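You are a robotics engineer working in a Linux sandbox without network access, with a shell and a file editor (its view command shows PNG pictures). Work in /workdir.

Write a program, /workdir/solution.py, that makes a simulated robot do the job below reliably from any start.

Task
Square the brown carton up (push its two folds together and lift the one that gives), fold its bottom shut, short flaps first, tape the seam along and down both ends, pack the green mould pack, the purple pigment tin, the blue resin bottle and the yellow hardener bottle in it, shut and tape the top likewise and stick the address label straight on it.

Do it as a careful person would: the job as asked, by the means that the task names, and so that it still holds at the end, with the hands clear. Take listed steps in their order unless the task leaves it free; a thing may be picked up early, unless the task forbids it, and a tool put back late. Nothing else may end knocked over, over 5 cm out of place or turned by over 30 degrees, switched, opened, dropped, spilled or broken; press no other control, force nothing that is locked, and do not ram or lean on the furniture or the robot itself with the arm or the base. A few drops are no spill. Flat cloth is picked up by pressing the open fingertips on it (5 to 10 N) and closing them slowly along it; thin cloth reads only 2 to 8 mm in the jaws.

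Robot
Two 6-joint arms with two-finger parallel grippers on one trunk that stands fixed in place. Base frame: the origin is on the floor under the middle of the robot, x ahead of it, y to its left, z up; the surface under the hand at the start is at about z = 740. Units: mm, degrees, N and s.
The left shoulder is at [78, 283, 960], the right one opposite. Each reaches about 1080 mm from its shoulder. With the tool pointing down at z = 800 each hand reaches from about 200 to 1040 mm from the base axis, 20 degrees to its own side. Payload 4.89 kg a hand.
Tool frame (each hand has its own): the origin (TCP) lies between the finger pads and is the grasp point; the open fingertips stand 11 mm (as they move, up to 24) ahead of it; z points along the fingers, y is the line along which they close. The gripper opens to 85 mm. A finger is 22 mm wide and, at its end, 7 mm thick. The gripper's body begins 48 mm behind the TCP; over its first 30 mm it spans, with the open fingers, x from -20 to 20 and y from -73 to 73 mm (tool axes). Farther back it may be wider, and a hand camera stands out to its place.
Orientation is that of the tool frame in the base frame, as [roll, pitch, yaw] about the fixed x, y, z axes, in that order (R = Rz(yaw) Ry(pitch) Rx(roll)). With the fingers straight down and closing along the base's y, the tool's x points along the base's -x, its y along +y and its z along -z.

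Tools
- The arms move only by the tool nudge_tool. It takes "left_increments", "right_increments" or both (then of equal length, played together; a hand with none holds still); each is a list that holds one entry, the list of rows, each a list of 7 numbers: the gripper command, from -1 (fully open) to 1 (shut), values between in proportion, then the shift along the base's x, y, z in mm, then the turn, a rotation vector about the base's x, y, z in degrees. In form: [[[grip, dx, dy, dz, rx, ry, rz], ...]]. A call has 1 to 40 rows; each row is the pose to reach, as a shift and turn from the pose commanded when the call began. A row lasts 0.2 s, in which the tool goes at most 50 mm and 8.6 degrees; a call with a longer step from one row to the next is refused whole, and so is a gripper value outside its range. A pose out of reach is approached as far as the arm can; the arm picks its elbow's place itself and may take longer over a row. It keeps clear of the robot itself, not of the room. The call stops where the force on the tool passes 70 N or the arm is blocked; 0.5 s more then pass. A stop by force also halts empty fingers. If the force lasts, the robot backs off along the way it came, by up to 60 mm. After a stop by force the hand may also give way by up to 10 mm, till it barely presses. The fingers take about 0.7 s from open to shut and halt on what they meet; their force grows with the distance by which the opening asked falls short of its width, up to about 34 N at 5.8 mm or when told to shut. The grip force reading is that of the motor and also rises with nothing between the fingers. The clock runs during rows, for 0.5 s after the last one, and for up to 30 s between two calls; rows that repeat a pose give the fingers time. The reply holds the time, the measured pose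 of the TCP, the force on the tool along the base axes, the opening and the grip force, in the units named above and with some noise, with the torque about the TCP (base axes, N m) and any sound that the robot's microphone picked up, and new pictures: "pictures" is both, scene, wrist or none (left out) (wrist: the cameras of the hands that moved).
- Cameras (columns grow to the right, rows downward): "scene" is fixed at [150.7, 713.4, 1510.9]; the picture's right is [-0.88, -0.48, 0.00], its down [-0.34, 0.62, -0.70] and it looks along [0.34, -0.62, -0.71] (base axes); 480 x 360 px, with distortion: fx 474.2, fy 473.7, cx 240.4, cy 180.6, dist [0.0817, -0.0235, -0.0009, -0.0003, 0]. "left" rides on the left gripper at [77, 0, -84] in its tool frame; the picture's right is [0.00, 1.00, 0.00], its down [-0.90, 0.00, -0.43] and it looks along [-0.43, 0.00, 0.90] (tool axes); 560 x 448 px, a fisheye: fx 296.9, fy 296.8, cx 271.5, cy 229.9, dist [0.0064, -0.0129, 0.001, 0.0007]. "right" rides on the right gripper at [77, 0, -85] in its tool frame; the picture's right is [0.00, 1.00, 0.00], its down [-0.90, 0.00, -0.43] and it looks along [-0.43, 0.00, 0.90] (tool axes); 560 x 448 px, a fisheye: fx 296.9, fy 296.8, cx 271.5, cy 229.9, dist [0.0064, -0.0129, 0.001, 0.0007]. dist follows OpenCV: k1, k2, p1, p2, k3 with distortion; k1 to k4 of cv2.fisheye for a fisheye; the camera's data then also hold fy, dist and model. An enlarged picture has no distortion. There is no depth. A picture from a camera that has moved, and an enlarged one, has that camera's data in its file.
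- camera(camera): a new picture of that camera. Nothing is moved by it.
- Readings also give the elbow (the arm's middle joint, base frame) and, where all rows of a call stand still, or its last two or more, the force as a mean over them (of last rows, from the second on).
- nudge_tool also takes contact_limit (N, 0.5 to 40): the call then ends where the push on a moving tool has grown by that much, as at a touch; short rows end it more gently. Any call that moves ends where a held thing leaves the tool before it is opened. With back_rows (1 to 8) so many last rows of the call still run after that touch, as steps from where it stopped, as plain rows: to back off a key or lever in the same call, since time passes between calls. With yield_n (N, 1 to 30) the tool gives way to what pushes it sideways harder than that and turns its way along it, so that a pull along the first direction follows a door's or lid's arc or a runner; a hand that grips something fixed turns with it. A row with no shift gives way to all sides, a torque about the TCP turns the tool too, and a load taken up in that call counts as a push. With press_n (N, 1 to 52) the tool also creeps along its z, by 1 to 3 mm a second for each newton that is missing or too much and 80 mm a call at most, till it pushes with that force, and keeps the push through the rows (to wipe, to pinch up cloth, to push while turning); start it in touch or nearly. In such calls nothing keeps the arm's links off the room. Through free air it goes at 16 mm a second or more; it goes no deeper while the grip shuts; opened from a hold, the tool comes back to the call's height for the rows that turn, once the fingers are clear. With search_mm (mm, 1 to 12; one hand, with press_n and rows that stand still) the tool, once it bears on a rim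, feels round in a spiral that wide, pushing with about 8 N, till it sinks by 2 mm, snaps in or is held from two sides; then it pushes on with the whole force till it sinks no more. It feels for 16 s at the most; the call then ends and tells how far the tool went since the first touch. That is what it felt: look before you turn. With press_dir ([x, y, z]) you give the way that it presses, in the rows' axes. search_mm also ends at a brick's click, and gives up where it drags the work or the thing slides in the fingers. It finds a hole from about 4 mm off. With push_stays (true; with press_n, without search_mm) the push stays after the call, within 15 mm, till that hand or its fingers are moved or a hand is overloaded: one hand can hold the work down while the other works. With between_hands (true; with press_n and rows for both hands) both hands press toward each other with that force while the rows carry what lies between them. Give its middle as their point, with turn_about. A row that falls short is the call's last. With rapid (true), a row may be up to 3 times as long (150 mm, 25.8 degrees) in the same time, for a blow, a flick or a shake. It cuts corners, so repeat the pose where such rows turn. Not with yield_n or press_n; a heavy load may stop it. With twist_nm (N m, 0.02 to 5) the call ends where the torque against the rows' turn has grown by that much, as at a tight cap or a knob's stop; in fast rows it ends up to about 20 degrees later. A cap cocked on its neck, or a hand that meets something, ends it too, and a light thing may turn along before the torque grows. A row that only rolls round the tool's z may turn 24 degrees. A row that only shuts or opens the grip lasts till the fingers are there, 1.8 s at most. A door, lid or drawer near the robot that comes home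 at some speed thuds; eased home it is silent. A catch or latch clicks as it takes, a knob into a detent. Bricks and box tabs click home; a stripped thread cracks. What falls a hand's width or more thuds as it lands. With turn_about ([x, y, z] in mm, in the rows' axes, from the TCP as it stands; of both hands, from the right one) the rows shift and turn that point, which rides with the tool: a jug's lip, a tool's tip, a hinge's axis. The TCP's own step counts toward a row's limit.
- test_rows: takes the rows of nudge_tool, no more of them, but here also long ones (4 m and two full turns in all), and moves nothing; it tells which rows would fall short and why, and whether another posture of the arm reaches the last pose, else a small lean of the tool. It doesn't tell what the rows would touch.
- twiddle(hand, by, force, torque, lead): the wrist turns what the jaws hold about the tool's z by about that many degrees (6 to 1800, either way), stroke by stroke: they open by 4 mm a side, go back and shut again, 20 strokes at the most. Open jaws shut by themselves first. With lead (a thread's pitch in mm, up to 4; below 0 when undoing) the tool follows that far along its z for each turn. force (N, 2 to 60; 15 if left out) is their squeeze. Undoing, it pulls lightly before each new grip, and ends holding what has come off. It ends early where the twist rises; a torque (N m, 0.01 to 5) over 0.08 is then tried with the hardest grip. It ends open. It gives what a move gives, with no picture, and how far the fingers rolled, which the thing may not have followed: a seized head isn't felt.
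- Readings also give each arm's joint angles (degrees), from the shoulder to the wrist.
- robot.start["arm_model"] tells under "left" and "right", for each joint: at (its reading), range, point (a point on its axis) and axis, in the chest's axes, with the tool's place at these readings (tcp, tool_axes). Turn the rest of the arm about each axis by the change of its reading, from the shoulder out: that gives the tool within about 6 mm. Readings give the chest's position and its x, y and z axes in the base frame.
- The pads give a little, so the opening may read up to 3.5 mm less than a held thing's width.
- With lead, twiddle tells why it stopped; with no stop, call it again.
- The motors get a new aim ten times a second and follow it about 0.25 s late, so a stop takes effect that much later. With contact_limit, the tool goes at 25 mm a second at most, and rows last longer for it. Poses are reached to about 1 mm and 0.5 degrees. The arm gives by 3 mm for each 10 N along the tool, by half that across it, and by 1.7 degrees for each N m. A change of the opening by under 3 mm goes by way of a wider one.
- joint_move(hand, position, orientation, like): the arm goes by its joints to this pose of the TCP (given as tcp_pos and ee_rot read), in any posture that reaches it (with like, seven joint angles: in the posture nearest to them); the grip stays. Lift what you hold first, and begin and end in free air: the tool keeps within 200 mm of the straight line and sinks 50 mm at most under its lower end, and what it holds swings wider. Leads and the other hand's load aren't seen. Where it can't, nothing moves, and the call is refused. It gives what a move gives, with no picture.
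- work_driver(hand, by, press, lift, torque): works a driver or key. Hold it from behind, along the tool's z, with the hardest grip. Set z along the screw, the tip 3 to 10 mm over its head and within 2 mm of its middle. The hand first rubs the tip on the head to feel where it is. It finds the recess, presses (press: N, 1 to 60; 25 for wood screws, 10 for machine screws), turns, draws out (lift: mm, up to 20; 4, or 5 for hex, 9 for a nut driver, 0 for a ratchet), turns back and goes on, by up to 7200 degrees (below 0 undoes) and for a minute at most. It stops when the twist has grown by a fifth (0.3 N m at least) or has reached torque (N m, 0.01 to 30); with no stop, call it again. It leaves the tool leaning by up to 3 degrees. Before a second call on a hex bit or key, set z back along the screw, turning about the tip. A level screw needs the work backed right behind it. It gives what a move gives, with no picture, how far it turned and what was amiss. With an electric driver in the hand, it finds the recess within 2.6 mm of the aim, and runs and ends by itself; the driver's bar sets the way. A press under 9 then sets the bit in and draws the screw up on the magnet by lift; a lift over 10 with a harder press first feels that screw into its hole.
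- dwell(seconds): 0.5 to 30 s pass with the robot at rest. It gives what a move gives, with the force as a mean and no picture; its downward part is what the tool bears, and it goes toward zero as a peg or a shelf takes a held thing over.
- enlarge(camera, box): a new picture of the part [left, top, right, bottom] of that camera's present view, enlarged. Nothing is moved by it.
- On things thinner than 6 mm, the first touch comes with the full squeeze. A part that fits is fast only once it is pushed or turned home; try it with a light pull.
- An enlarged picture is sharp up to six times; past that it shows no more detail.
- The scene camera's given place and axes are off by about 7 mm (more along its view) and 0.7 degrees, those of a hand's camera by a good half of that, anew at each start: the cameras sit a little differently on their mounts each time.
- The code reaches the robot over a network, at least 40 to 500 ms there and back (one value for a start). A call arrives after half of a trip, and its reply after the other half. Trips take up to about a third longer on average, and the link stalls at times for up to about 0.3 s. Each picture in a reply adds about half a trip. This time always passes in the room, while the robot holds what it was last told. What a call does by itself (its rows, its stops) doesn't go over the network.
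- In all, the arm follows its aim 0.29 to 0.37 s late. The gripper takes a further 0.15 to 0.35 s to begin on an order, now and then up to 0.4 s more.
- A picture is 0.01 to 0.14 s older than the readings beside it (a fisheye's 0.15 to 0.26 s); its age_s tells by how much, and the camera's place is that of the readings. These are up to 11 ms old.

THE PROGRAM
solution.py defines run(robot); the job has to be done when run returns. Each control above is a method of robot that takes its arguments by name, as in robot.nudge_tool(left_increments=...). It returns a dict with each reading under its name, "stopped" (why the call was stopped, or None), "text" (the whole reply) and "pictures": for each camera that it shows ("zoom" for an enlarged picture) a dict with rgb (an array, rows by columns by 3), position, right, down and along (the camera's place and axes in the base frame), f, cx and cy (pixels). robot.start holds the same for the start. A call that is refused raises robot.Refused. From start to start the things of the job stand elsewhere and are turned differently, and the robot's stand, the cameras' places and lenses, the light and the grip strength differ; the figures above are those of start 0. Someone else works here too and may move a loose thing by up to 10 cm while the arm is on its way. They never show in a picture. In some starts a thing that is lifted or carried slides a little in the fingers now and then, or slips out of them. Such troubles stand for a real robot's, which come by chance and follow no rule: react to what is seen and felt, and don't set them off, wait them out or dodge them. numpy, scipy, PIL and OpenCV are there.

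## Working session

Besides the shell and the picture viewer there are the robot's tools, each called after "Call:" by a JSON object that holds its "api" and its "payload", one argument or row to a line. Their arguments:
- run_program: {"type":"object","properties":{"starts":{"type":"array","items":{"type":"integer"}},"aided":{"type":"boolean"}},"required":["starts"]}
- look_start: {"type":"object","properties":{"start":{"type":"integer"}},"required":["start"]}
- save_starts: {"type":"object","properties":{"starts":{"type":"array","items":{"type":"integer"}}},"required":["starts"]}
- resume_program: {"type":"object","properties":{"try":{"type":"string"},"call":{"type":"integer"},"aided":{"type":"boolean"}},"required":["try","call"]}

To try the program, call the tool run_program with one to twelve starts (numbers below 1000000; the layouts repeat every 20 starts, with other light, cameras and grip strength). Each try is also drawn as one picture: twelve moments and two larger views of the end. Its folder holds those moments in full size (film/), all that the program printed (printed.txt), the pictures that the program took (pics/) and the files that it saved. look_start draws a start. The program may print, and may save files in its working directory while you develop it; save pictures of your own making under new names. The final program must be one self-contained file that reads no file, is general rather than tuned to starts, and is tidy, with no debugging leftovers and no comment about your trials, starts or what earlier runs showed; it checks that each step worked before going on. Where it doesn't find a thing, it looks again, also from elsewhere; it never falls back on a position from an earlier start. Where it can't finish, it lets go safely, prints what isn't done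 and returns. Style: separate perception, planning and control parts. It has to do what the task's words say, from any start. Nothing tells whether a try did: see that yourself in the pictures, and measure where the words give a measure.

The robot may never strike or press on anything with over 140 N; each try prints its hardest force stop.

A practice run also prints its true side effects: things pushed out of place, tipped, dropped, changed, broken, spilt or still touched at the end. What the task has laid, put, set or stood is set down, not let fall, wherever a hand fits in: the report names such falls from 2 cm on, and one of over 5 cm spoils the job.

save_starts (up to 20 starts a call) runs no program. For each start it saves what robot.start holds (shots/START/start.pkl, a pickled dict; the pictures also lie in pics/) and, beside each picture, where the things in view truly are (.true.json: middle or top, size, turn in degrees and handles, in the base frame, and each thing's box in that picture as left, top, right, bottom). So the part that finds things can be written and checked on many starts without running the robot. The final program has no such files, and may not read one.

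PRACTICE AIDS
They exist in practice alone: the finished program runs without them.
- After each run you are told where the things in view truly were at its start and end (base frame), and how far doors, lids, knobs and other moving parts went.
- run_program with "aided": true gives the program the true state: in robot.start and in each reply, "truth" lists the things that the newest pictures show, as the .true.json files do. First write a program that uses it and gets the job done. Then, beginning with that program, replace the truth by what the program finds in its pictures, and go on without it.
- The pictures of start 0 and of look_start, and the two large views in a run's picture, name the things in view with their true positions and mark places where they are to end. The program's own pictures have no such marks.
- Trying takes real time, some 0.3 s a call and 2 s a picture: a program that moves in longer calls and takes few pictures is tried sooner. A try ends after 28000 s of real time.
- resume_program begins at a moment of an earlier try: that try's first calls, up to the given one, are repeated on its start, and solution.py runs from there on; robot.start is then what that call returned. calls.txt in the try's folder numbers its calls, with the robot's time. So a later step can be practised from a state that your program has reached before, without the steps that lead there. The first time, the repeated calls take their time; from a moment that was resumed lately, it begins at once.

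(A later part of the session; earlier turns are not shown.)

Call:
{"api": "run_program", "payload": {
  "starts": [3,1,2,16],
  "aided": true
}}

```text
start 3: the program ran to its end; ended at 756 s after 304 calls; force stops 0; side effects: none; picture: runs/044_start3/film.png
truly, at the start (base frame, mm): brown carton middle [484.0, 70.0, 742.0], turned -93.0 degrees; green mould pack middle [357.0, -225.0, 761.0], turned -91.0 degrees; brown carton inside top [440.0, 72.0, 808.0], turned -93.0 degrees; purple pigment tin middle [335.0, -40.0, 756.0], turned 156.0 degrees; blue resin bottle middle [656.0, -36.0, 780.0], turned -128.0 degrees; yellow hardener bottle middle [556.0, -219.0, 775.0], turned -7.0 degrees; address label middle [655.0, -194.0, 815.0], turned -86.0 degrees; upper cottage storey middle [535.0, -308.0, 767.0], turned -110.0 degrees; red cottage roof middle [632.0, -338.0, 771.0], turned -90.0 degrees; lower cottage storey middle [457.0, -353.0, 763.0], turned -75.0 degrees; red tape gun middle [503.0, 263.0, 769.0], turned 3.0 degrees; label feeder middle [735.0, -189.0, 808.0], turned -86.0 degrees; garden base middle [532.0, -538.0, 753.0], turned -90.0 degrees; red turret top middle [382.0, -293.0, 754.0], turned -90.0 degrees; brown carton left top flap middle [566.0, 96.0, 748.0], turned to 0.0 degrees (shut 90.0, open 0.0); battery tea light middle [372.0, -373.0, 757.0], turned -90.0 degrees
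truly, at the end (base frame, mm): brown carton middle [509.0, 79.0, 856.0], turned -178.0 degrees; green mould pack middle [357.0, -225.0, 761.0], turned -91.0 degrees; brown carton inside top [511.0, 12.0, 901.0], turned -178.0 degrees; purple pigment tin middle [335.0, -40.0, 756.0], turned 156.0 degrees; blue resin bottle middle [656.0, -36.0, 780.0], turned -128.0 degrees; yellow hardener bottle middle [556.0, -219.0, 775.0], turned -7.0 degrees; address label middle [655.0, -194.0, 815.0], turned -86.0 degrees; brown carton back bottom flap middle [511.0, -22.0, 907.0], turned to 90.2 degrees (shut 90.0, open 0.0); brown carton front bottom flap middle [510.0, 46.0, 907.0], turned to 90.3 degrees (shut 90.0, open 0.0); brown carton right bottom flap middle [447.0, 10.0, 903.0], turned to 90.0 degrees (shut 90.0, open 0.0); brown carton left bottom flap middle [574.0, 15.0, 903.0], turned to 90.0 degrees (shut 90.0, open 0.0); brown carton back wall middle [512.0, -55.0, 856.0], turned to 90.8 degrees (shut 90.0, open 0.0); brown carton right wall middle [414.0, 9.0, 856.0], turned to 89.2 degrees (shut 90.0, open 0.0); brown carton left wall middle [607.0, 15.0, 856.0], turned to 89.2 degrees (shut 90.0, open 0.0); brown carton front top flap middle [509.0, 79.0, 773.0], turned to -0.2 degrees (shut 90.0, open 0.0); brown carton back top flap middle [512.0, -54.0, 773.0], turned to 1.6 degrees (shut 90.0, open 0.0)
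truly, parts that move: brown carton left top flap turns from 90 (shut) to 0 (open) degrees: 0 at the start, 0 to 0 on the way, 0 at the end; brown carton left wall turns from 90 (shut) to 0 (open) degrees: 2 at the start, 2 to 134.6 on the way, 89.2 at the end; brown carton front top flap turns from 90 (shut) to 0 (open) degrees: 0 at the start, -0.2 to 2 on the way, -0.2 at the end; brown carton left bottom flap turns from 90 (shut) to 0 (open) degrees: 0 at the start, 0 to 153.3 on the way, 90 at the end; brown carton right bottom flap turns from 90 (shut) to 0 (open) degrees: -0 at the start, -0 to 144.2 on the way, 90 at the end; brown carton front bottom flap turns from 90 (shut) to 0 (open) degrees: 0 at the start, -2.4 to 90.4 on the way, 90.3 at the end; light switch rocker turns from -7 (shut) to 7 (open) degrees: 7 at the start, 7 to 7 on the way, 7 at the end; brown carton back top flap turns from 90 (shut) to 0 (open) degrees: 0 at the start, 0 to 1.6 on the way, 1.6 at the end
FAILED tape its bottom Failed('the tape does not stick all along')
clock 754.0 calls 303

start 1: the program ran to its end; ended at 74 s after 19 calls; force stops 0; side effects: none; picture: runs/044_start1/film.png
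truly, at the start (base frame, mm): brown carton middle [447.0, 82.0, 742.0], turned -90.0 degrees; green mould pack middle [417.0, -212.0, 761.0], turned 111.0 degrees; brown carton inside top [402.0, 82.0, 808.0], turned -90.0 degrees; purple pigment tin middle [272.0, -282.0, 756.0], turned -17.0 degrees; blue resin bottle middle [498.0, -220.0, 780.0], turned 26.0 degrees; yellow hardener bottle middle [616.0, -124.0, 775.0], turned 17.0 degrees; address label middle [649.0, -198.0, 815.0], turned -106.0 degrees; red cottage roof middle [582.0, -338.0, 771.0], turned -90.0 degrees; red tape gun middle [538.0, 261.0, 769.0], turned -1.0 degrees; upper cottage storey middle [485.0, -308.0, 767.0], turned -110.0 degrees; lower cottage storey middle [407.0, -353.0, 763.0], turned -75.0 degrees; brown carton left top flap middle [527.0, 112.0, 748.0], turned to 0.0 degrees (shut 90.0, open 0.0); garden base middle [482.0, -538.0, 753.0], turned -90.0 degrees; garden leaflet middle [776.0, -538.0, 873.0], turned -90.0 degrees; label feeder middle [726.0, -220.0, 808.0], turned -106.0 degrees; carton leaflet middle [811.0, 110.0, 873.0], turned -88.0 degrees
truly, at the end (base frame, mm): brown carton middle [447.0, 82.0, 742.0], turned -90.0 degrees; green mould pack middle [322.0, -185.0, 761.0], turned 106.0 degrees; brown carton inside top [402.0, 82.0, 808.0], turned -90.0 degrees; purple pigment tin middle [272.0, -282.0, 756.0], turned -17.0 degrees; blue resin bottle middle [498.0, -220.0, 780.0], turned 26.0 degrees; yellow hardener bottle middle [616.0, -124.0, 775.0], turned 17.0 degrees; address label middle [649.0, -198.0, 815.0], turned -106.0 degrees; upper cottage storey middle [485.0, -308.0, 767.0], turned -110.0 degrees; red turret top middle [332.0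, -293.0, 754.0], turned -90.0 degrees; brown carton right wall middle [447.0, -78.0, 744.0], turned to 2.0 degrees (shut 90.0, open 0.0); brown carton right bottom flap middle [367.0, -78.0, 744.0], turned to -0.0 degrees (shut 90.0, open 0.0); lower cottage storey middle [407.0, -353.0, 763.0], turned -75.0 degrees; brown carton back wall middle [447.0, -48.0, 750.0], turned to 178.0 degrees (shut 90.0, open 0.0); brown carton back bottom flap middle [363.0, -48.0, 750.0], turned to 0.0 degrees (shut 90.0, open 0.0); battery tea light middle [322.0, -373.0, 757.0], turned -90.0 degrees; brown carton back top flap middle [531.0, -48.0, 750.0], turned to 0.0 degrees (shut 90.0, open 0.0)
truly, parts that move: brown carton left top flap turns from 90 (shut) to 0 (open) degrees: 0 at the start, 0 to 0 on the way, 0 at the end; light switch rocker turns from -7 (shut) to 7 (open) degrees: 7 at the start, 7 to 7 on the way, 7 at the end; brown carton front top flap turns from 90 (shut) to 0 (open) degrees: 0 at the start, 0 to 0 on the way, 0 at the end; brown carton left wall turns from 90 (shut) to 0 (open) degrees: 2 at the start, 2 to 2 on the way, 2 at the end; brown carton left bottom flap turns from 90 (shut) to 0 (open) degrees: 0 at the start, 0 to 0 on the way, 0 at the end; brown carton back top flap turns from 90 (shut) to 0 (open) degrees: 0 at the start, 0 to 0 on the way, 0 at the end; brown carton back wall turns from 90 (shut) to 0 (open) degrees: 178 at the start, 178 to 178 on the way, 178 at the end; brown carton back bottom flap turns from 90 (shut) to 0 (open) degrees: 0 at the start, 0 to 0 on the way, 0 at the end
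FAILED find the things Failed('the fingers missed the green mould pack')
clock 73.0 calls 18

start 2: the program ran to its end; ended at 133 s after 48 calls; force stops 1, the hardest at 79 N; side effects: parcel right is still touched; parcel left is still touched; picture: runs/044_start2/film.png
truly, at the start (base frame, mm): brown carton middle [531.0, 69.0, 742.0], turned -175.0 degrees; green mould pack middle [449.0, -122.0, 761.0], turned 175.0 degrees; brown carton inside top [527.0, 113.0, 808.0], turned -175.0 degrees; purple pigment tin middle [349.0, -123.0, 756.0], turned -8.0 degrees; blue resin bottle middle [663.0, -154.0, 780.0], turned 180.0 degrees; yellow hardener bottle middle [655.0, 114.0, 775.0], turned 112.0 degrees; address label middle [687.0, -88.0, 815.0], turned -90.0 degrees; garden leaflet middle [826.0, -438.0, 873.0], turned -90.0 degrees; red tape gun middle [540.0, 376.0, 769.0], turned 0.0 degrees; red cottage roof middle [632.0, -238.0, 771.0], turned -90.0 degrees; brown carton left bottom flap middle [555.0, 151.0, 748.0], turned to 0.0 degrees (shut 90.0, open 0.0); brown carton front bottom flap middle [524.0, 152.0, 742.0], turned to 0.0 degrees (shut 90.0, open 0.0); label feeder middle [767.0, -88.0, 808.0], turned -90.0 degrees; upper cottage storey middle [535.0, -208.0, 767.0], turned -110.0 degrees; garden base middle [532.0, -438.0, 753.0], turned -90.0 degrees; brown carton left wall middle [561.0, 71.0, 748.0], turned to 2.0 degrees (shut 90.0, open 0.0)
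truly, at the end (base frame, mm): brown carton middle [491.0, 68.0, 777.0], turned -175.0 degrees; green mould pack middle [390.0, 238.0, 761.0], turned 175.0 degrees; brown carton inside top [512.0, 115.0, 839.0], turned -175.0 degrees; purple pigment tin middle [349.0, -123.0, 756.0], turned -8.0 degrees; blue resin bottle middle [663.0, -154.0, 780.0], turned 180.0 degrees; yellow hardener bottle middle [733.0, 116.0, 775.0], turned 112.0 degrees; address label middle [687.0, -88.0, 815.0], turned -90.0 degrees; brown carton left wall middle [521.0, 71.0, 772.0], turned to 2.0 degrees (shut 90.0, open 0.0); brown carton left bottom flap middle [514.0, 151.0, 772.0], turned to 0.0 degrees (shut 90.0, open 0.0); brown carton left top flap middle [528.0, -9.0, 772.0], turned to 0.0 degrees (shut 90.0, open 0.0); brown carton back wall middle [374.0, 58.0, 833.0], turned to 178.0 degrees (shut 90.0, open 0.0); brown carton right top flap middle [351.0, -24.0, 839.0], turned to -0.0 degrees (shut 90.0, open 0.0); brown carton front bottom flap middle [484.0, 152.0, 777.0], turned to 0.0 degrees (shut 90.0, open 0.0); brown carton front top flap middle [498.0, -15.0, 777.0], turned to -0.0 degrees (shut 90.0, open 0.0); brown carton back top flap middle [381.0, -25.0, 833.0], turned to 0.0 degrees (shut 90.0, open 0.0); brown carton back bottom flap middle [367.0, 142.0, 833.0], turned to 0.0 degrees (shut 90.0, open 0.0)
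truly, parts that move: brown carton left bottom flap turns from 90 (shut) to 0 (open) degrees: 0 at the start, 0 to 0 on the way, 0 at the end; brown carton front bottom flap turns from 90 (shut) to 0 (open) degrees: 0 at the start, 0 to 0 on the way, 0 at the end; brown carton left wall turns from 90 (shut) to 0 (open) degrees: 2 at the start, 2 to 2 on the way, 2 at the end; brown carton back bottom flap turns from 90 (shut) to 0 (open) degrees: 0 at the start, 0 to 0 on the way, 0 at the end; light switch rocker turns from -7 (shut) to 7 (open) degrees: 7 at the start, 7 to 7 on the way, 7 at the end; brown carton left top flap turns from 90 (shut) to 0 (open) degrees: 0 at the start, 0 to 0 on the way, 0 at the end; brown carton front top flap turns from 90 (shut) to 0 (open) degrees: 0 at the start, 0 to 0 on the way, -0 at the end; brown carton back top flap turns from 90 (shut) to 0 (open) degrees: 0 at the start, 0 to 0 on the way, 0 at the end
FAILED square the carton up Failed('a move was stopped (stopped in row 9 (right hand): the force on the tool passed its limit at 79 N (the readings are from after the stop); the commanded pose is now the measured one)')
clock 132.0 calls 47

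start 16: the program ran to its end; ended at 385 s after 149 calls; force stops 0; side effects: parcel tape gun is still touched; picture: runs/044_start16/film.png
truly, at the start (base frame, mm): green mould pack middle [725.0, -134.0, 761.0], turned -34.0 degrees; brown carton inside top [594.0, 123.0, 808.0], turned -105.0 degrees; purple pigment tin middle [662.0, -194.0, 756.0], turned 132.0 degrees; blue resin bottle middle [781.0, -10.0, 780.0], turned -19.0 degrees; yellow hardener bottle middle [725.0, -269.0, 775.0], turned 35.0 degrees; address label middle [896.0, 44.0, 815.0], turned -36.0 degrees; red tape gun middle [527.0, 334.0, 769.0], turned 34.0 degrees; red turret top middle [760.0, -220.0, 754.0], turned -45.0 degrees; battery tea light middle [810.0, -284.0, 757.0], turned -45.0 degrees; fir tree middle [872.0, -339.0, 773.0], turned -45.0 degrees; brown carton left bottom flap middle [568.0, 162.0, 748.0], turned to 0.0 degrees (shut 90.0, open 0.0); lower cottage storey middle [856.0, -209.0, 763.0], turned -30.0 degrees; brown carton left wall middle [645.0, 141.0, 748.0], turned to 2.0 degrees (shut 90.0, open 0.0); carton leaflet middle [833.0, 419.0, 873.0], turned -45.0 degrees; brown carton front bottom flap middle [556.0, 133.0, 742.0], turned to 0.0 degrees (shut 90.0, open 0.0); light switch rocker middle [909.0, 485.0, 1193.0], turned to 7.0 degrees (shut -7.0, open 7.0)
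truly, at the end (base frame, mm): brown carton middle [569.0, 111.0, 856.0], turned -177.0 degrees; green mould pack middle [725.0, -134.0, 761.0], turned -33.0 degrees; brown carton inside top [572.0, 44.0, 901.0], turned -177.0 degrees; blue resin bottle middle [781.0, -10.0, 780.0], turned -19.0 degrees; yellow hardener bottle middle [725.0, -269.0, 775.0], turned 35.0 degrees; address label middle [896.0, 44.0, 815.0], turned -36.0 degrees; red tape gun middle [550.0, 341.0, 958.0], turned 34.0 degrees; brown carton front bottom flap middle [571.0, 78.0, 907.0], turned to 90.3 degrees (shut 90.0, open 0.0); brown carton right bottom flap middle [505.0, 39.0, 903.0], turned to 90.0 degrees (shut 90.0, open 0.0); brown carton front top flap middle [569.0, 111.0, 773.0], turned to 0.9 degrees (shut 90.0, open 0.0); brown carton left bottom flap middle [633.0, 49.0, 903.0], turned to 90.0 degrees (shut 90.0, open 0.0); brown carton right wall middle [472.0, 39.0, 856.0], turned to 87.0 degrees (shut 90.0, open 0.0); carton leaflet middle [833.0, 419.0, 873.0], turned -45.0 degrees; brown carton back bottom flap middle [567.0, 11.0, 907.0], turned to 90.2 degrees (shut 90.0, open 0.0); brown carton left wall middle [666.0, 49.0, 856.0], turned to 87.0 degrees (shut 90.0, open 0.0); brown carton right top flap middle [472.0, 39.0, 777.0], turned to -0.0 degrees (shut 90.0, open 0.0)
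truly, parts that move: brown carton left bottom flap turns from 90 (shut) to 0 (open) degrees: 0 at the start, 0 to 150.4 on the way, 90 at the end; brown carton left wall turns from 90 (shut) to 0 (open) degrees: 2 at the start, 2 to 134.7 on the way, 87 at the end; brown carton front bottom flap turns from 90 (shut) to 0 (open) degrees: 0 at the start, 0 to 90.4 on the way, 90.3 at the end; light switch rocker turns from -7 (shut) to 7 (open) degrees: 7 at the start, 7 to 7 on the way, 7 at the end; brown carton left top flap turns from 90 (shut) to 0 (open) degrees: 0 at the start, 0 to 0 on the way, -0 at the end; brown carton front top flap turns from 90 (shut) to 0 (open) degrees: 0 at the start, -0.1 to 1.5 on the way, 0.9 at the end; brown carton back bottom flap turns from 90 (shut) to 0 (open) degrees: 0 at the start, -1.5 to 90.4 on the way, 90.2 at the end; brown carton back wall turns from 90 (shut) to 0 (open) degrees: 178 at the start, 45.3 to 178 on the way, 93 at the end
FAILED tape its bottom Failed('a move was stopped (out of reach)')
clock 384.2 calls 148
```

```bash
cd /workdir; cut -c1-200 runs/044_start1/log.txt | tail -22; echo; cut -c1-190 runs/044_start2/log.txt | sed -n '/===== 1/,$p' | head -40
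```

```text
  File "/workdir/dev.py", line 91, in play
    try: step()
         ~~~~^^
  File "/workdir/work.py", line 252, in prepare
    self.clear(busy)
    ~~~~~~~~~~^^^^^^
  File "/workdir/work.py", line 282, in clear
    self.park(item, Series([plan, self.busy]), *leaving)
    ~~~~~~~~~^^^^^^^^^^^^^^^^^^^^^^^^^^^^^^^^^^^^^^^^^^^
  File "/workdir/work.py", line 310, in park
    self.take(item, pick)
    ~~~~~~~~~^^^^^^^^^^^^
  File "/workdir/work.py", line 292, in take
    require(abs(arms.width(hand) - item.width + 1) < 5, f"the fingers missed the {item.name}")
    ~~~~~~~^^^^^^^^^^^^^^^^^^^^^^^^^^^^^^^^^^^^^^^^^^^^^^^^^^^^^^^^^^^^^^^^^^^^^^^^^^^^^^^^^^^
  File "/workdir/base.py", line 31, in require
    raise Failed(complaint)
base.Failed: the fingers missed the green mould pack

19 t74 snap.settle:154 l[ 520  318 1112] F[0.1 0.1 0.3] o85.3 r[ 415 -209  783] F[0.1 0.1 0.2] o0.0   
   ** moved green mould pack [417.0, -212.0, 761.0] -> [322.0, -185.0, 761.0] yaw 111.0 106.0 tilt 0
   truth C[447.  82. 742.] y-90 t0 babofl=0 batofl=0 bawa=178 ribofl=-0 riwa=2

===== 1 square the carton up after call 37
38 t115 square.approach.go_to.travel:264 l[647  79 858] F[-0.4 -0.5 -0.1] o40.2 r[281  49 861] F[ 0.  -0.3 -0.1] o39.6   
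39 t116 approach.confirm.snap.settle:154 l[647  79 858] F[0.2 0.  0.1] o40.2 r[281  49 861] F[ 0.1 -0.2 -0.1] o39.6   
   truth C[531.  69. 742.] y-175 t0 babofl=0 batofl=0 bawa=178 frbofl=0 frtofl=0 lebofl=0 letofl=0 lewa=2
   find carton got-true [-0.6  0.3] -0.7 | known-true [-2.   0.7] -0.5 | got-known [ 1.4 -0.4] -0.2 1.3s
   approached carton margin 20
40 t119 square:352 l[646  77 772] F[-0.3 -0.2 -0.9] o40.2 r[282  50 771] F[-0.9 -0.1  0.1] o39.6   
41 t121 square.touch:355 l[646  78 764] F[-0.6  0.   1.1] o40.2 STOP stopped in row 5 (left hand): the force on the tool changed by as much  
42 t122 square.shift:357 l[646  78 766] F[-0.5 -0.6  0.6] o40.2   
43 t124 square.touch:355 r[282  50 761] F[-0.3 -0.1  1.1] o39.6 STOP stopped in row 6 (right hand): the force on the tool changed by as muc  
44 t125 square.shift:357 r[283  50 763] F[ 1.  -0.1 -1. ] o40.5   
45 t127 square:362 l[636  77 768] F[27.4  2.5  0.5] o40.2 r[291  50 764] F[-27.1  -3.1   0.2] o40.5   
46 t130 square:363 l[624  77 765] F[15.6  1.5 -3.1] o40.2 r[285  51 829] F[-14.5  -2.    2.6] o40.5   
47 t132 square:364 l[594  78 764] F[ 3.6  0.7 -1.3] o40.2 r[272  50 883] F[-3.6  0.4  0.1] o40.5 STOP stopped in row 9 (right hand): the force on the tool passed its limit   
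FAILED square the carton up Failed('a move was stopped (stopped in row 9 (right hand): the force on the tool passed its limit at 79 N (the readings are from after the stop); the commanded po
  File "/workdir/dev.py", line 91, in play
    try: step()
         ~~~~^^
  File "/workdir/work.py", line 364, in square
    arms.move(stage("rise"), speed=70, spin=20)
    ~~~~~~~~~^^^^^^^^^^^^^^^^^^^^^^^^^^^^^^^^^^
  File "/workdir/work.py", line 59, in move
    require(not stop, f"a move was stopped ({stop})")
    ~~~~~~~^^^^^^^^^^^^^^^^^^^^^^^^^^^^^^^^^^^^^^^^^^
  File "/workdir/base.py", line 31, in require
    raise Failed(complaint)
base.Failed: a move was stopped (stopped in row 9 (right hand): the force on the tool passed its limit at 79 N (the readings are from after the stop); the commanded pose is now the measured 

48 t133 snap.settle:154 l[594  77 764] F[ 3.3 -0.1 -1.8] o40.2 r[271  49 884] F[-3.6 -0.4  1. ] o40.5   
   truth C[491.  68. 777.] y-175 t22 babofl=0 batofl=0 bawa=178 frbofl=0 frtofl=0 lebofl=0 letofl=0 lewa=2
```

```bash
cd /workdir && cut -c1-175 runs/044_start3/log.txt | grep -v "travel:\|snap.settle\|   truth $" | sed -n '/===== 1/,/^16[0-9] /p' | sed 's/approach\.//; s/carry_through\.//'
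```

```text
===== 1 square the carton up after call 13
   truth C[484.  70. 742.] y-93 t0 babofl=0 batofl=0 bawa=178 frbofl=0 frtofl=0 lebofl=0 letofl=0 lewa=2 riwa=2
   find carton got-true [-1.2 -1.6] -0.2 | known-true [-0.3 -0.2] -0.1 | got-known [-0.9 -1.4] -0.1 0.8s
   approached carton margin 45
16 t66 square.drag:350 l[483   6 768] F[ 0.2 -0.5 -0.5] o85.3   
17 t68 square.drag.touch:340 l[482   6 763] F[0.4 0.7 1.3] o85.3 STOP stopped in row 4 (left hand): the force on the tool changed by as much  
18 t70 square.drag.press.shift:74 l[482   5 762] F[-1.1  0.9  4.5] o85.8   
19 t71 square.drag.press.shift:74 l[482   5 762] F[-1.6  1.3  7.5] o85.8   
20 t73 square.drag.press.shift:74 l[482   5 762] F[-1.5  1.3  7.3] o85.8   
21 t74 square.drag.press.shift:74 l[482   6 762] F[-3.1 -0.8 10. ] o85.8   
22 t76 square.drag:350 l[481  -6 762] F[0.1 4.3 8.1] o86.8   
23 t78 square.drag:350 l[484  -7 871] F[0.2 0.5 0.5] o85.3   
   truth C[484.  63. 742.] y-93 t0 babofl=0 bawa=178 frtofl=0 lebofl=0 letofl=0 lewa=2 ribofl=-0 riwa=2
   find carton got-true [-1.2 -0.5] -0.2 | known-true [-0.3 -8.2] -0.1 | got-known [-0.9  7.7] -0.1 1.3s
   truth C[484.  63. 742.] y-93 t0 babofl=0 batofl=0 bawa=178 lebofl=0 letofl=0 lewa=2
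   find carton got-true [-0.5 -0.4] -0.1 | known-true [-1.2 -0.5] -0.2 | got-known [0.7 0.1] 0.1 1.5s
   approached carton margin 13
28 t94 square:352 l[489 183 769] F[0.3 0.3 0.6] o39.7 r[ 472 -187  768] F[-0.6  0.   0. ] o40.1   
29 t95 square.touch:355 l[490 181 764] F[ 0.8  0.1 -0.6] o39.7 STOP stopped in row 4 (left hand): the force on the tool changed by as much  
30 t96 square.shift:357 l[490 180 766] F[-0.6  0.1 -1.1] o39.7   
31 t98 square.touch:355 r[ 472 -186  764] F[0.9 0.1 0.5] o40.1 STOP stopped in row 4 (right hand): the force on the tool changed by as muc  
32 t99 square.shift:357 r[ 471 -186  766] F[-0.8 -0.8  1. ] o40.1   
33 t101 square:362 l[491 169 765] F[ 1.5 32.5  0.6] o39.7 r[ 471 -176  768] F[ -2.2 -32.1   1.8] o40.1   
34 t104 square:363 l[489 153 764] F[1.2 7.6 1.4] o39.7 r[ 469 -178  830] F[ 0.5 -7.   1. ] o40.1   
35 t108 square:364 l[483  63 768] F[ 0.8  0.  -1.9] o39.7 r[ 472 -134  890] F[-1.   1.6  6.7] o40.4   
36 t111 square:365 l[489 193 989] F[-0.9 -0.2 -1.1] o39.7 r[ 472 -126  887] F[-0.1  2.  10. ] o40.4   
37 t113 square:366 l[490 192 989] F[-0.2  0.   0.2] o39.7 r[474 -80 865] F[ 0.1 -0.4  1.2] o40.0   
38 t115 square:367 r[475 -74 859] F[0.7 0.4 2. ] o40.0 STOP stopped in row 4 (right hand): the force on the tool changed by as muc  
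39 t119 square.shift:368 r[475 -74 859] F[0.5 0.7 2. ] o40.0   
40 t122 square:369 l[490 192 989] F[-0.3  0.8 -0.2] o39.7 r[ 471 -173  954] F[ 1.  -0.2 -0.7] o40.0   
   truth C[478. -55. 742.] y-93 t0 babofl=0 batofl=0 bawa=91 lebofl=0 letofl=0 lewa=89 ribofl=-0 ritofl=-0 riwa=89
   find_skew [477.  -56.5 808.5] yaw 86.4 skew 0.0 score 0.41
===== 2 stand it bottom up after call 42
   truth C[478. -55. 742.] y-93 t0 babofl=0 batofl=0 bawa=91 lebofl=0 letofl=0 lewa=89 ribofl=-0 ritofl=-0 riwa=89
   place_carton [476.  -56.3 808.5] yaw 88.1 score 0.39 upper [0. 0. 0. 0.]
   find carton got-true [-2.  -1.3] 1.1 | known-true [-1.  -1.5] -0.6 | got-known [-1.   0.2] 1.7 0.7s
   approached carton margin 20
45 t145 stand_up.carry:409 l[477  73 816] F[ 0.   0.1 -1.2] o60.2 r[ 460 -189  819] F[ 0.1 -0.5 -0.2] o60.0   
46 t147 stand_up.carry:409 l[478  58 818] F[ 1.  15.5 -0.7] o60.5 r[ 463 -173  819] F[ -1.  -15.6  -0.1] o60.4   
47 t149 stand_up.carry:409 l[479  59 818] F[ 0.5 11.9 -0.7] o60.5 r[ 463 -173  819] F[ -0.9 -12.   -0.1] o60.4   
48 t155 stand_up.carry:409 l[527 119 870] F[ 0.1  7.1 -0.7] o60.5 r[ 525 -113  870] F[-0.8 -8.4 -0.3] o60.4   
49 t156 stand_up.carry:409 l[526 119 864] F[-0.7  5.  -0.5] o60.3 r[ 526 -113  865] F[-0.3 -5.3  0.3] o60.2 STOP stopped in row 4 (left hand): the force on the t
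50 t158 stand_up.carry:409 l[524 135 864] F[-0.7  0.2 -0.5] o60.3 r[ 525 -124  862] F[ 0.2 -0.1 -0.3] o60.2   
51 t159 stand_up.carry:409 l[526 159 973] F[ 0.5 -0.4 -0.2] o60.3 r[ 524 -147  974] F[0.1 0.5 1.4] o60.2   
   truth C[450.   3. 856.] y-91 t90 babofl=0 bawa=89 frbofl=0 lebofl=0 letofl=0 lewa=91 ribofl=-0 ritofl=-0 riwa=91
   place_carton [514.3   2.5 856. ] yaw 89.4 score 0.36 upper [0. 0. 0. 0.]
   find carton got-true [-2.5  0.7] 0.4 | known-true [-1.7  3.2] 1.0 | got-known [-0.7 -2.5] -0.6 1.0s
   truth C[450.   3. 856.] y-91 t90 babofl=0 bawa=89 frbofl=0 lebofl=0 letofl=0 lewa=91 ribofl=-0 ritofl=-0 riwa=91
   place_carton [515.2   2.5 856. ] yaw 88.3 score 0.55 upper [0. 0. 0. 0.]
   find carton got-true [-1.5  0.7] -0.7 | known-true [-2.5  0.7] 0.4 | got-known [1. 0.] -1.1 0.6s
   approached carton margin 21
56 t171 stand_up.carry:409 l[515 132 868] F[ 0.9 -0.6  0.6] o60.5 r[ 512 -128  866] F[-0.5 -0.1  0. ] o60.0   
57 t173 stand_up.carry:409 l[516 120 869] F[-0.1 15.4 -0.4] o60.8 r[ 511 -112  868] F[ -0.1 -15.5   0.6] o60.3   
58 t180 stand_up.carry:409 l[631   6 875] F[ 6.1 -0.1 -0.1] o60.2 r[399   8 874] F[-5.4  0.1 -0.5] o60.3   
59 t181 stand_up.carry:409 l[631   5 869] F[ 3.2 -0.3  0.2] o60.2 r[398   9 868] F[-3.5 -0.9 -1. ] o59.9 STOP stopped in row 4 (right hand): the force on the too
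60 t182 stand_up.carry:409 l[646   4 869] F[-0.6  0.8  0. ] o60.2 r[384   5 868] F[-0.6 -0.8  0.2] o59.9   
61 t184 stand_up.carry:409 l[670   5 982] F[-0.4  0.9 -0.1] o60.2 r[363   5 978] F[ 0.  -0.4  0.1] o59.9   
   truth C[514.  71. 856.] y179 t90 babofl=0 batofl=1 bawa=89 frbofl=0 frtofl=0 lebofl=0 lewa=91 ribofl=-0 riwa=91
   place_carton [513.5   6.5 856. ] yaw 0.0 score 0.40 upper [0. 0. 0. 0.]
   find carton got-true [0.7 2.2] 1.0 | known-true [2.2 0.7] 1.0 | got-known [-1.5  1.5] 0.0 1.1s
===== 3 fold its bottom shut after call 63
   truth C[514.  71. 856.] y179 t90 babofl=0 bawa=89 frbofl=0 lebofl=0 letofl=0 lewa=91 ribofl=-0 ritofl=-0 riwa=91
   place_carton [511.7   4.  856. ] yaw -0.3 score 0.50 upper [0. 0. 0. 0.]
   find carton got-true [-1.1 -0.3] 0.7 | known-true [0.7 2.2] 1.0 | got-known [-1.8 -2.5] -0.3 0.7s
   approached carton margin 20
66 t198 shut.fold:436 l[379   7 973] F[-0.2  0.4  0.9] o13.7 r[646   9 972] F[-0.4 -0.8  0. ] o14.1   
67 t202 shut.fold:436 l[462   8 929] F[-2.  -0.8  4. ] o13.9 r[564   8 928] F[1.6 1.7 5. ] o14.1   
68 t205 shut.fold:436 l[448   7 892] F[1.3 0.5 3.1] o13.9 r[578   8 890] F[-1.4 -1.1  4.1] o14.1   
69 t208 shut.fold:436 l[448   7 892] F[1.1 0.4 3. ] o13.9 r[578   8 890] F[-1.7 -1.2  3.5] o14.1   
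70 t210 shut.fold:436 l[453   8 954] F[1.  0.  0.7] o13.8 r[573   9 952] F[ 0.3  0.  -0.3] o14.1   
71 t212 shut.fold:436 l[ 415    8 1052] F[0.7 0.  1. ] o13.8 r[ 615    8 1048] F[ 0.4  1.6 -0.8] o14.1   
   truth C[511.  74. 856.] y179 t90 babofl=0 batofl=0 bawa=90 frbofl=-2 frtofl=1 lebofl=88 lewa=90 ribofl=82 riwa=90
   place_carton [510.1   8.1 856. ] yaw 0.6 score 0.42 upper [92.  0. 78.  0.]
   place_carton [510.1   8.1 856. ] yaw 0.6 score 0.43 upper [88.  0. 81.  0.]
   truth C[511.  74. 856.] y179 t90 babofl=0 batofl=0 bawa=90 frbofl=-2 frtofl=1 lebofl=88 lewa=90 ribofl=82 riwa=90
   place_carton [510.6   9.3 856. ] yaw -0.2 score 0.44 upper [88.  0. 81.  0.]
   find carton got-true [0.7 2.1] 0.8 | known-true [0.2 0.8] 1.6 | got-known [0.5 1.2] -0.8 0.6s
   approached carton margin 45
76 t225 shut.fold:436 l[511 117 971] F[0.4 0.7 0. ] o60.4 r[ 510 -102  970] F[ 0.2 -0.2 -0.3] o60.6   
77 t228 shut.fold:436 l[510  70 970] F[-0.8  2.4  2.1] o61.0 r[512 -54 969] F[-0.4 -1.6  1.4] o60.9 STOP stopped in row 9 (left hand): the force on the tool changed by as much
78 t230 shut.fold:436 l[ 507  140 1069] F[-0.5 -0.3  0.1] o60.6 r[ 511 -124 1072] F[0.2 0.  0.1] o60.5   
   truth C[507.  74. 856.] y-179 t90 babofl=12 batofl=0 bawa=91 frbofl=14 frtofl=1 lebofl=88 lewa=89 ribofl=82 riwa=89
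   place_carton [506.6   9.  856. ] yaw 1.2 score 0.42 upper [88. 14. 81. 11.]
   place_carton [506.6   9.  856. ] yaw 1.2 score 0.44 upper [88. 15. 81. 11.]
   truth C[507.  74. 856.] y-179 t90 babofl=12 bawa=91 frbofl=14 lebofl=88 letofl=0 lewa=89 ribofl=82 ritofl=-0 riwa=89
   place_carton [506.6   8.  856. ] yaw 2.1 score 0.46 upper [88. 15. 81. 11.]
   find carton got-true [-1.5  0.8] 1.1 | known-true [-1.5  1.8] 0.2 | got-known [ 0. -1.] 0.9 0.9s
   approached carton margin 21
83 t241 shut.fold:436 l[574  10 963] F[-0.4 -0.5 -0.3] o14.1 r[441   7 962] F[-0.3  0.1 -0.2] o14.4   
84 t243 shut.fold:436 l[558  10 927] F[ 0.  -0.8  2.2] o14.1 r[456   8 927] F[ 0.5 -1.1  3.8] o14.4   
85 t245 shut.fold:436 l[558  11 920] F[-1.2 -0.6  0. ] o14.1 r[455   7 918] F[ 0.9 -0.6  0.7] o14.4 STOP stopped in row 4 (right hand): the force on the tool changed by as muc
86 t248 shut.fold:436 l[558  11 920] F[-0.  -0.   0.6] o14.1 r[456   8 919] F[-0.7 -0.3  1.3] o14.4   
87 t250 shut.fold:436 l[568  10 951] F[ 0.3 -0.4 -0.9] o14.1 r[448   9 952] F[-0.9 -0.4 -0.8] o14.4   
88 t251 shut.fold:436 l[ 608   11 1053] F[-0.6 -0.1 -0.6] o14.1 r[ 407    8 1050] F[ 0.1  0.7 -0.2] o14.4   
   truth C[507.  76. 856.] y-179 t90 babofl=8 batofl=0 bawa=91 frbofl=10 frtofl=1 lebofl=88 lewa=89 ribofl=83 riwa=89
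   place_carton [506.6  11.2 856. ] yaw 1.2 score 0.38 upper [91. 15. 80. 11.]
   place_carton [506.9  11.5 856. ] yaw 1.2 score 0.38 upper [88. 15. 80. 11.]
   truth C[507.  76. 856.] y-179 t90 babofl=8 batofl=0 bawa=91 frbofl=10 frtofl=1 lebofl=88 lewa=89 ribofl=83 riwa=89
   place_carton [507.2   7.5 856. ] yaw 2.0 score 0.42 upper [88. 15. 80. 11.]
   find carton got-true [-1.  -1.7] 1.0 | known-true [-1.2  2.3] 0.2 | got-known [ 0.3 -4. ] 0.8 0.7s
   approached carton margin 45
93 t262 shut.fold:436 l[504 109 976] F[-0.2 -0.2 -0.4] o60.4 r[508 -82 977] F[-0.1  0.4  0.2] o60.1   
94 t265 shut.fold:436 l[506  59 965] F[-0.9  4.3  2.6] o60.7 r[509 -36 964] F[ 1.2 -4.1  3.5] o60.4   
95 t268 shut.fold:436 l[507  48 937] F[ 2.1 -1.9  8. ] o61.4 r[509 -22 935] F[-1.9  2.7  9. ] o60.4   
96 t276 shut.fold:436 l[507  48 936] F[ 1.6 -2.4  7.4] o60.8 r[509 -22 934] F[-1.3  2.9  7.5] o60.4   
97 t278 shut.fold:436 l[506  74 977] F[ 0.3 -0.4  0.4] o60.3 r[510 -51 972] F[-0.2  0.2  0.4] o59.9   
98 t280 shut.fold:436 l[ 503  146 1076] F[ 0.3  0.6 -0.3] o60.3 r[ 512 -121 1072] F[-0.2  0.3 -0.4] o59.9   
   truth C[505.  80. 856.] y-179 t90 babofl=48 batofl=1 bawa=90 frbofl=46 frtofl=1 lebofl=88 lewa=90 ribofl=86 riwa=90
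   place_carton [506.3  13.1 856. ] yaw 1.8 score 0.46 upper [88. 44. 80. 49.]
   place_carton [506.3  13.4 856. ] yaw 1.8 score 0.46 upper [88. 47. 80. 48.]
===== 4 tape its bottom after call 100
   truth C[505.  80. 856.] y-179 t90 babofl=48 frbofl=46 frtofl=1 lebofl=88 lewa=90 ribofl=86 ritofl=-0 riwa=90
   find gun got-true [-0.7  2. ] 0.0 | known-true [-1.1  1.7] -0.2 | got-known [0.3 0.3] 0.3 0.3s
   approached gun margin 21
103 t292 tape.take_gun:522 r[455 244 810] F[-0.2 -0.9  0.7] o59.7   
104 t295 tape.take_gun:522 r[454 244 769] F[ 0.6 -0.2  1.1] o59.7   
105 t297 tape.take_gun.grip:456 r[454 244 769] F[ 0.2 -0.2  0.1] o21.9   
106 t302 tape.take_gun:522 r[486 244 971] F[ 0.1  0.  -3.8] o21.9   
   ** moved red tape gun [503.0, 263.0, 769.0] -> [539.0, 265.0, 953.0] yaw 3.0 4.0 tilt 25
   truth C[505.  80. 856.] y-179 t90 babofl=48 bawa=90 frbofl=46 frtofl=1 lebofl=88 letofl=0 lewa=90 ribofl=86
   find_grip [-58.4 -21.3  -3.2] -33.0
   ** moved red tape gun [539.0, 265.0, 953.0] -> [708.0, 13.0, 1059.0] yaw 4.0 178.0 tilt 90
   truth C[505.  80. 856.] y-179 t90 babofl=48 bawa=90 frbofl=46 lebofl=88 lewa=90 ribofl=86 ritofl=-0 riwa=90
   place_carton [506.8  12.4 856. ] yaw 1.1 score 0.38 upper [88. 47. 80. 48.]
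   find carton got-true [ 0.7 -0.9] 0.1 | known-true [0.1 0.1] 0.8 | got-known [ 0.5 -1. ] -0.6 0.4s
110 t311 tape.lay_strip.hold_down:495 l[448   9 950] F[-0.7 -0.4  0.1] o85.4   
111 t312 tape.lay_strip.hold_down:495 l[447   8 949] F[-2.4 -0.3  1.3] o70.1   
112 t314 tape.lay_strip.hold_down:495 l[446   8 946] F[-0.6  0.   5. ] o56.7 STOP stopped in row 1 (left hand): the held thing left the tool; the comman  
113 t315 tape.lay_strip.hold_down:495 l[445  10 944] F[ 1.5 -1.1  7.2] o57.2   
114 t317 tape.lay_strip.hold_down:495 l[444  11 936] F[1.4 0.1 8.6] o42.0   
115 t318 tape.lay_strip.hold_down:495 l[444  11 932] F[ 1.8  0.3 19. ] o42.0   
116 t320 lay_strip.hold_down.press.shift:74 l[444  11 933] F[ 0.3 -0.9 15.3] o42.0   
117 t322 lay_strip.hold_down.press.shift:74 l[444  11 933] F[-0.  -0.9 12.9] o41.4   
118 t323 tape.lay_strip:523 r[ 678   17 1055] F[ 1.  -0.3 -3.8] o21.9   
119 t325 lay_strip.run_over.bear.roll:121 r[ 657   18 1059] F[ 4.3  0.5 -4.1] o21.9  HEARD rip 
120 t327 lay_strip.run_over.bear.roll:121 r[ 658   17 1069] F[ 3.8  0.1 -4.4] o21.9   
121 t329 lay_strip.run_over.bear.roll:121 r[ 656   18 1081] F[ 4.3 -0.2 -4.6] o21.9  HEARD rip 
122 t331 lay_strip.run_over.bear.roll:121 r[ 656   18 1094] F[ 4.2  0.2 -4.6] o21.9  HEARD rip 
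123 t334 tape.lay_strip.roll:499 r[ 652   18 1121] F[ 0.1 -0.5 -3.7] o21.9   
124 t336 lay_strip.run_over.bear.roll:121 r[ 643   19 1119] F[-0.1 -0.1 -4.1] o21.9   
125 t337 lay_strip.run_over.bear.roll:121 r[ 644   17 1117] F[ 0.  -0.1 -3.8] o21.9   
126 t339 lay_strip.run_over.bear.roll:121 r[ 644   17 1116] F[0.7 0.4 0.7] o21.9  HEARD rip 
127 t341 lay_strip.run_over.bear.roll:121 r[ 643   17 1116] F[1.2 0.3 6. ] o21.9   
128 t344 lay_strip.run_over.bear.roll:121 r[ 608   17 1119] F[0.6 0.1 1.2] o21.9  HEARD rip 
129 t346 lay_strip.run_over.bear.roll:121 r[ 574   17 1121] F[ 0.7 -0.1  3.6] o21.9  HEARD rip 
130 t349 lay_strip.run_over.bear.roll:121 r[ 540   15 1121] F[ 0.2 -0.3  5.5] o21.9  HEARD rip 
131 t350 tape.lay_strip.shift:501 l[443  14 958] F[-0.6  0.2  0.7] o43.8 STOP stopped in row 2 (left hand): the held thing left the tool; the comman  
132 t351 tape.lay_strip.shift:501 l[444  12 988] F[-0.1  0.8  0.6] o43.8   
134 t357 lay_strip.run_over.bear.roll:121 r[ 501   13 1120] F[ 0.1 -0.  -4.2] o21.9   
135 t359 lay_strip.run_over.bear.roll:121 r[ 501   13 1119] F[-0.5  0.1 -0.3] o21.9  HEARD rip 
136 t360 lay_strip.run_over.bear.roll:121 r[ 501   13 1119] F[-0.4  0.4  2.4] o21.9   
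137 t363 lay_strip.run_over.bear.roll:121 r[ 464   12 1114] F[-0.  -0.3  4.2] o21.9  HEARD rip 
138 t366 lay_strip.run_over.bear.roll:121 r[ 424   10 1107] F[ 0.8 -0.1  3.4] o21.9  HEARD rip 
139 t370 lay_strip.run_over.bear.roll:121 r[ 386   10 1096] F[ 0.3 -0.7  5. ] o21.9  HEARD rip 
140 t373 lay_strip.run_over.bear.roll:121 r[ 344    8 1081] F[ 0.7 -0.1  3.5] o21.9  HEARD rip 
141 t376 lay_strip.run_over.bear.roll:121 r[ 306    7 1066] F[0.1 0.  2.2] o21.9  HEARD rip 
142 t379 lay_strip.run_over.bear.roll:121 r[ 272    5 1046] F[ 0.6 -0.1  3. ] o21.9  HEARD rip, rip 
144 t384 tape.lay_strip.settle:505 l[566  14 982] F[-0.1 -0.1  0.1] o43.8   
145 t386 tape.lay_strip.hold_down:506 l[566  16 935] F[-0.3 -0.6  0.3] o43.8   
146 t388 tape.lay_strip.hold_down:506 l[565  16 930] F[-0.5  0.2  7.5] o43.7   
147 t389 lay_strip.hold_down.press.shift:74 l[565  15 930] F[-1.4  0.8 10.8] o44.3   
148 t393 tape.lay_strip.roll:507 r[ 235    4 1020] F[-0.6 -0.3 -4.8] o21.9   
149 t395 lay_strip.run_over.bear.roll:121 r[ 246    5 1023] F[-2.4  0.3 -3.7] o21.9   
150 t397 lay_strip.run_over.bear.roll:121 r[ 247    4 1023] F[-5.9  0.2 -2.2] o21.9  HEARD rip 
151 t399 lay_strip.run_over.bear.roll:121 r[ 247    5 1014] F[-3.8 -0.1 -2.9] o21.9   
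152 t400 lay_strip.run_over.bear.roll:121 r[ 247    6 1005] F[-5.1 -0.2 -2.4] o21.9   
153 t402 lay_strip.run_over.bear.roll:121 r[248   6 997] F[-5.1 -0.1 -2.6] o21.9  HEARD rip 
154 t404 lay_strip.run_over.bear.roll:121 r[248   6 987] F[-3.9  0.  -3.1] o21.9   
155 t407 tape.lay_strip.cut.roll:136 r[ 268    6 1005] F[-3.5  0.5 -4.1] o21.9   
156 t409 tape.lay_strip.cut.roll:136 r[ 286    6 1018] F[-3.9  0.7 -4. ] o22.4   
157 t412 tape.lay_strip.cut.roll:136 r[ 304    8 1029] F[-5.3  0.5 -3.8] o22.4  HEARD snap 
158 t415 tape.lay_strip:523 r[ 240    4 1086] F[ 0.2  0.4 -4.7] o22.4   
159 t416 tape.lay_strip.shift:511 l[566  18 994] F[ 0.2  0.2 -0.2] o43.6   
   ** moved red tape gun [708.0, 13.0, 1059.0] -> [510.0, 261.0, 929.0] yaw 178.0 3.0 tilt 25
   truth C[506.  80. 856.] y-178 t90 babofl=90 frbofl=90 frtofl=1 lebofl=90 lewa=89 ribofl=90 ritofl=-0 riwa=89
   find_grip [-59.9 -18.7  -3.3] -31.7
162 t423 tape.return_gun:524 r[474 242 882] F[-1.2 -0.7 -3.4] o21.7   
```

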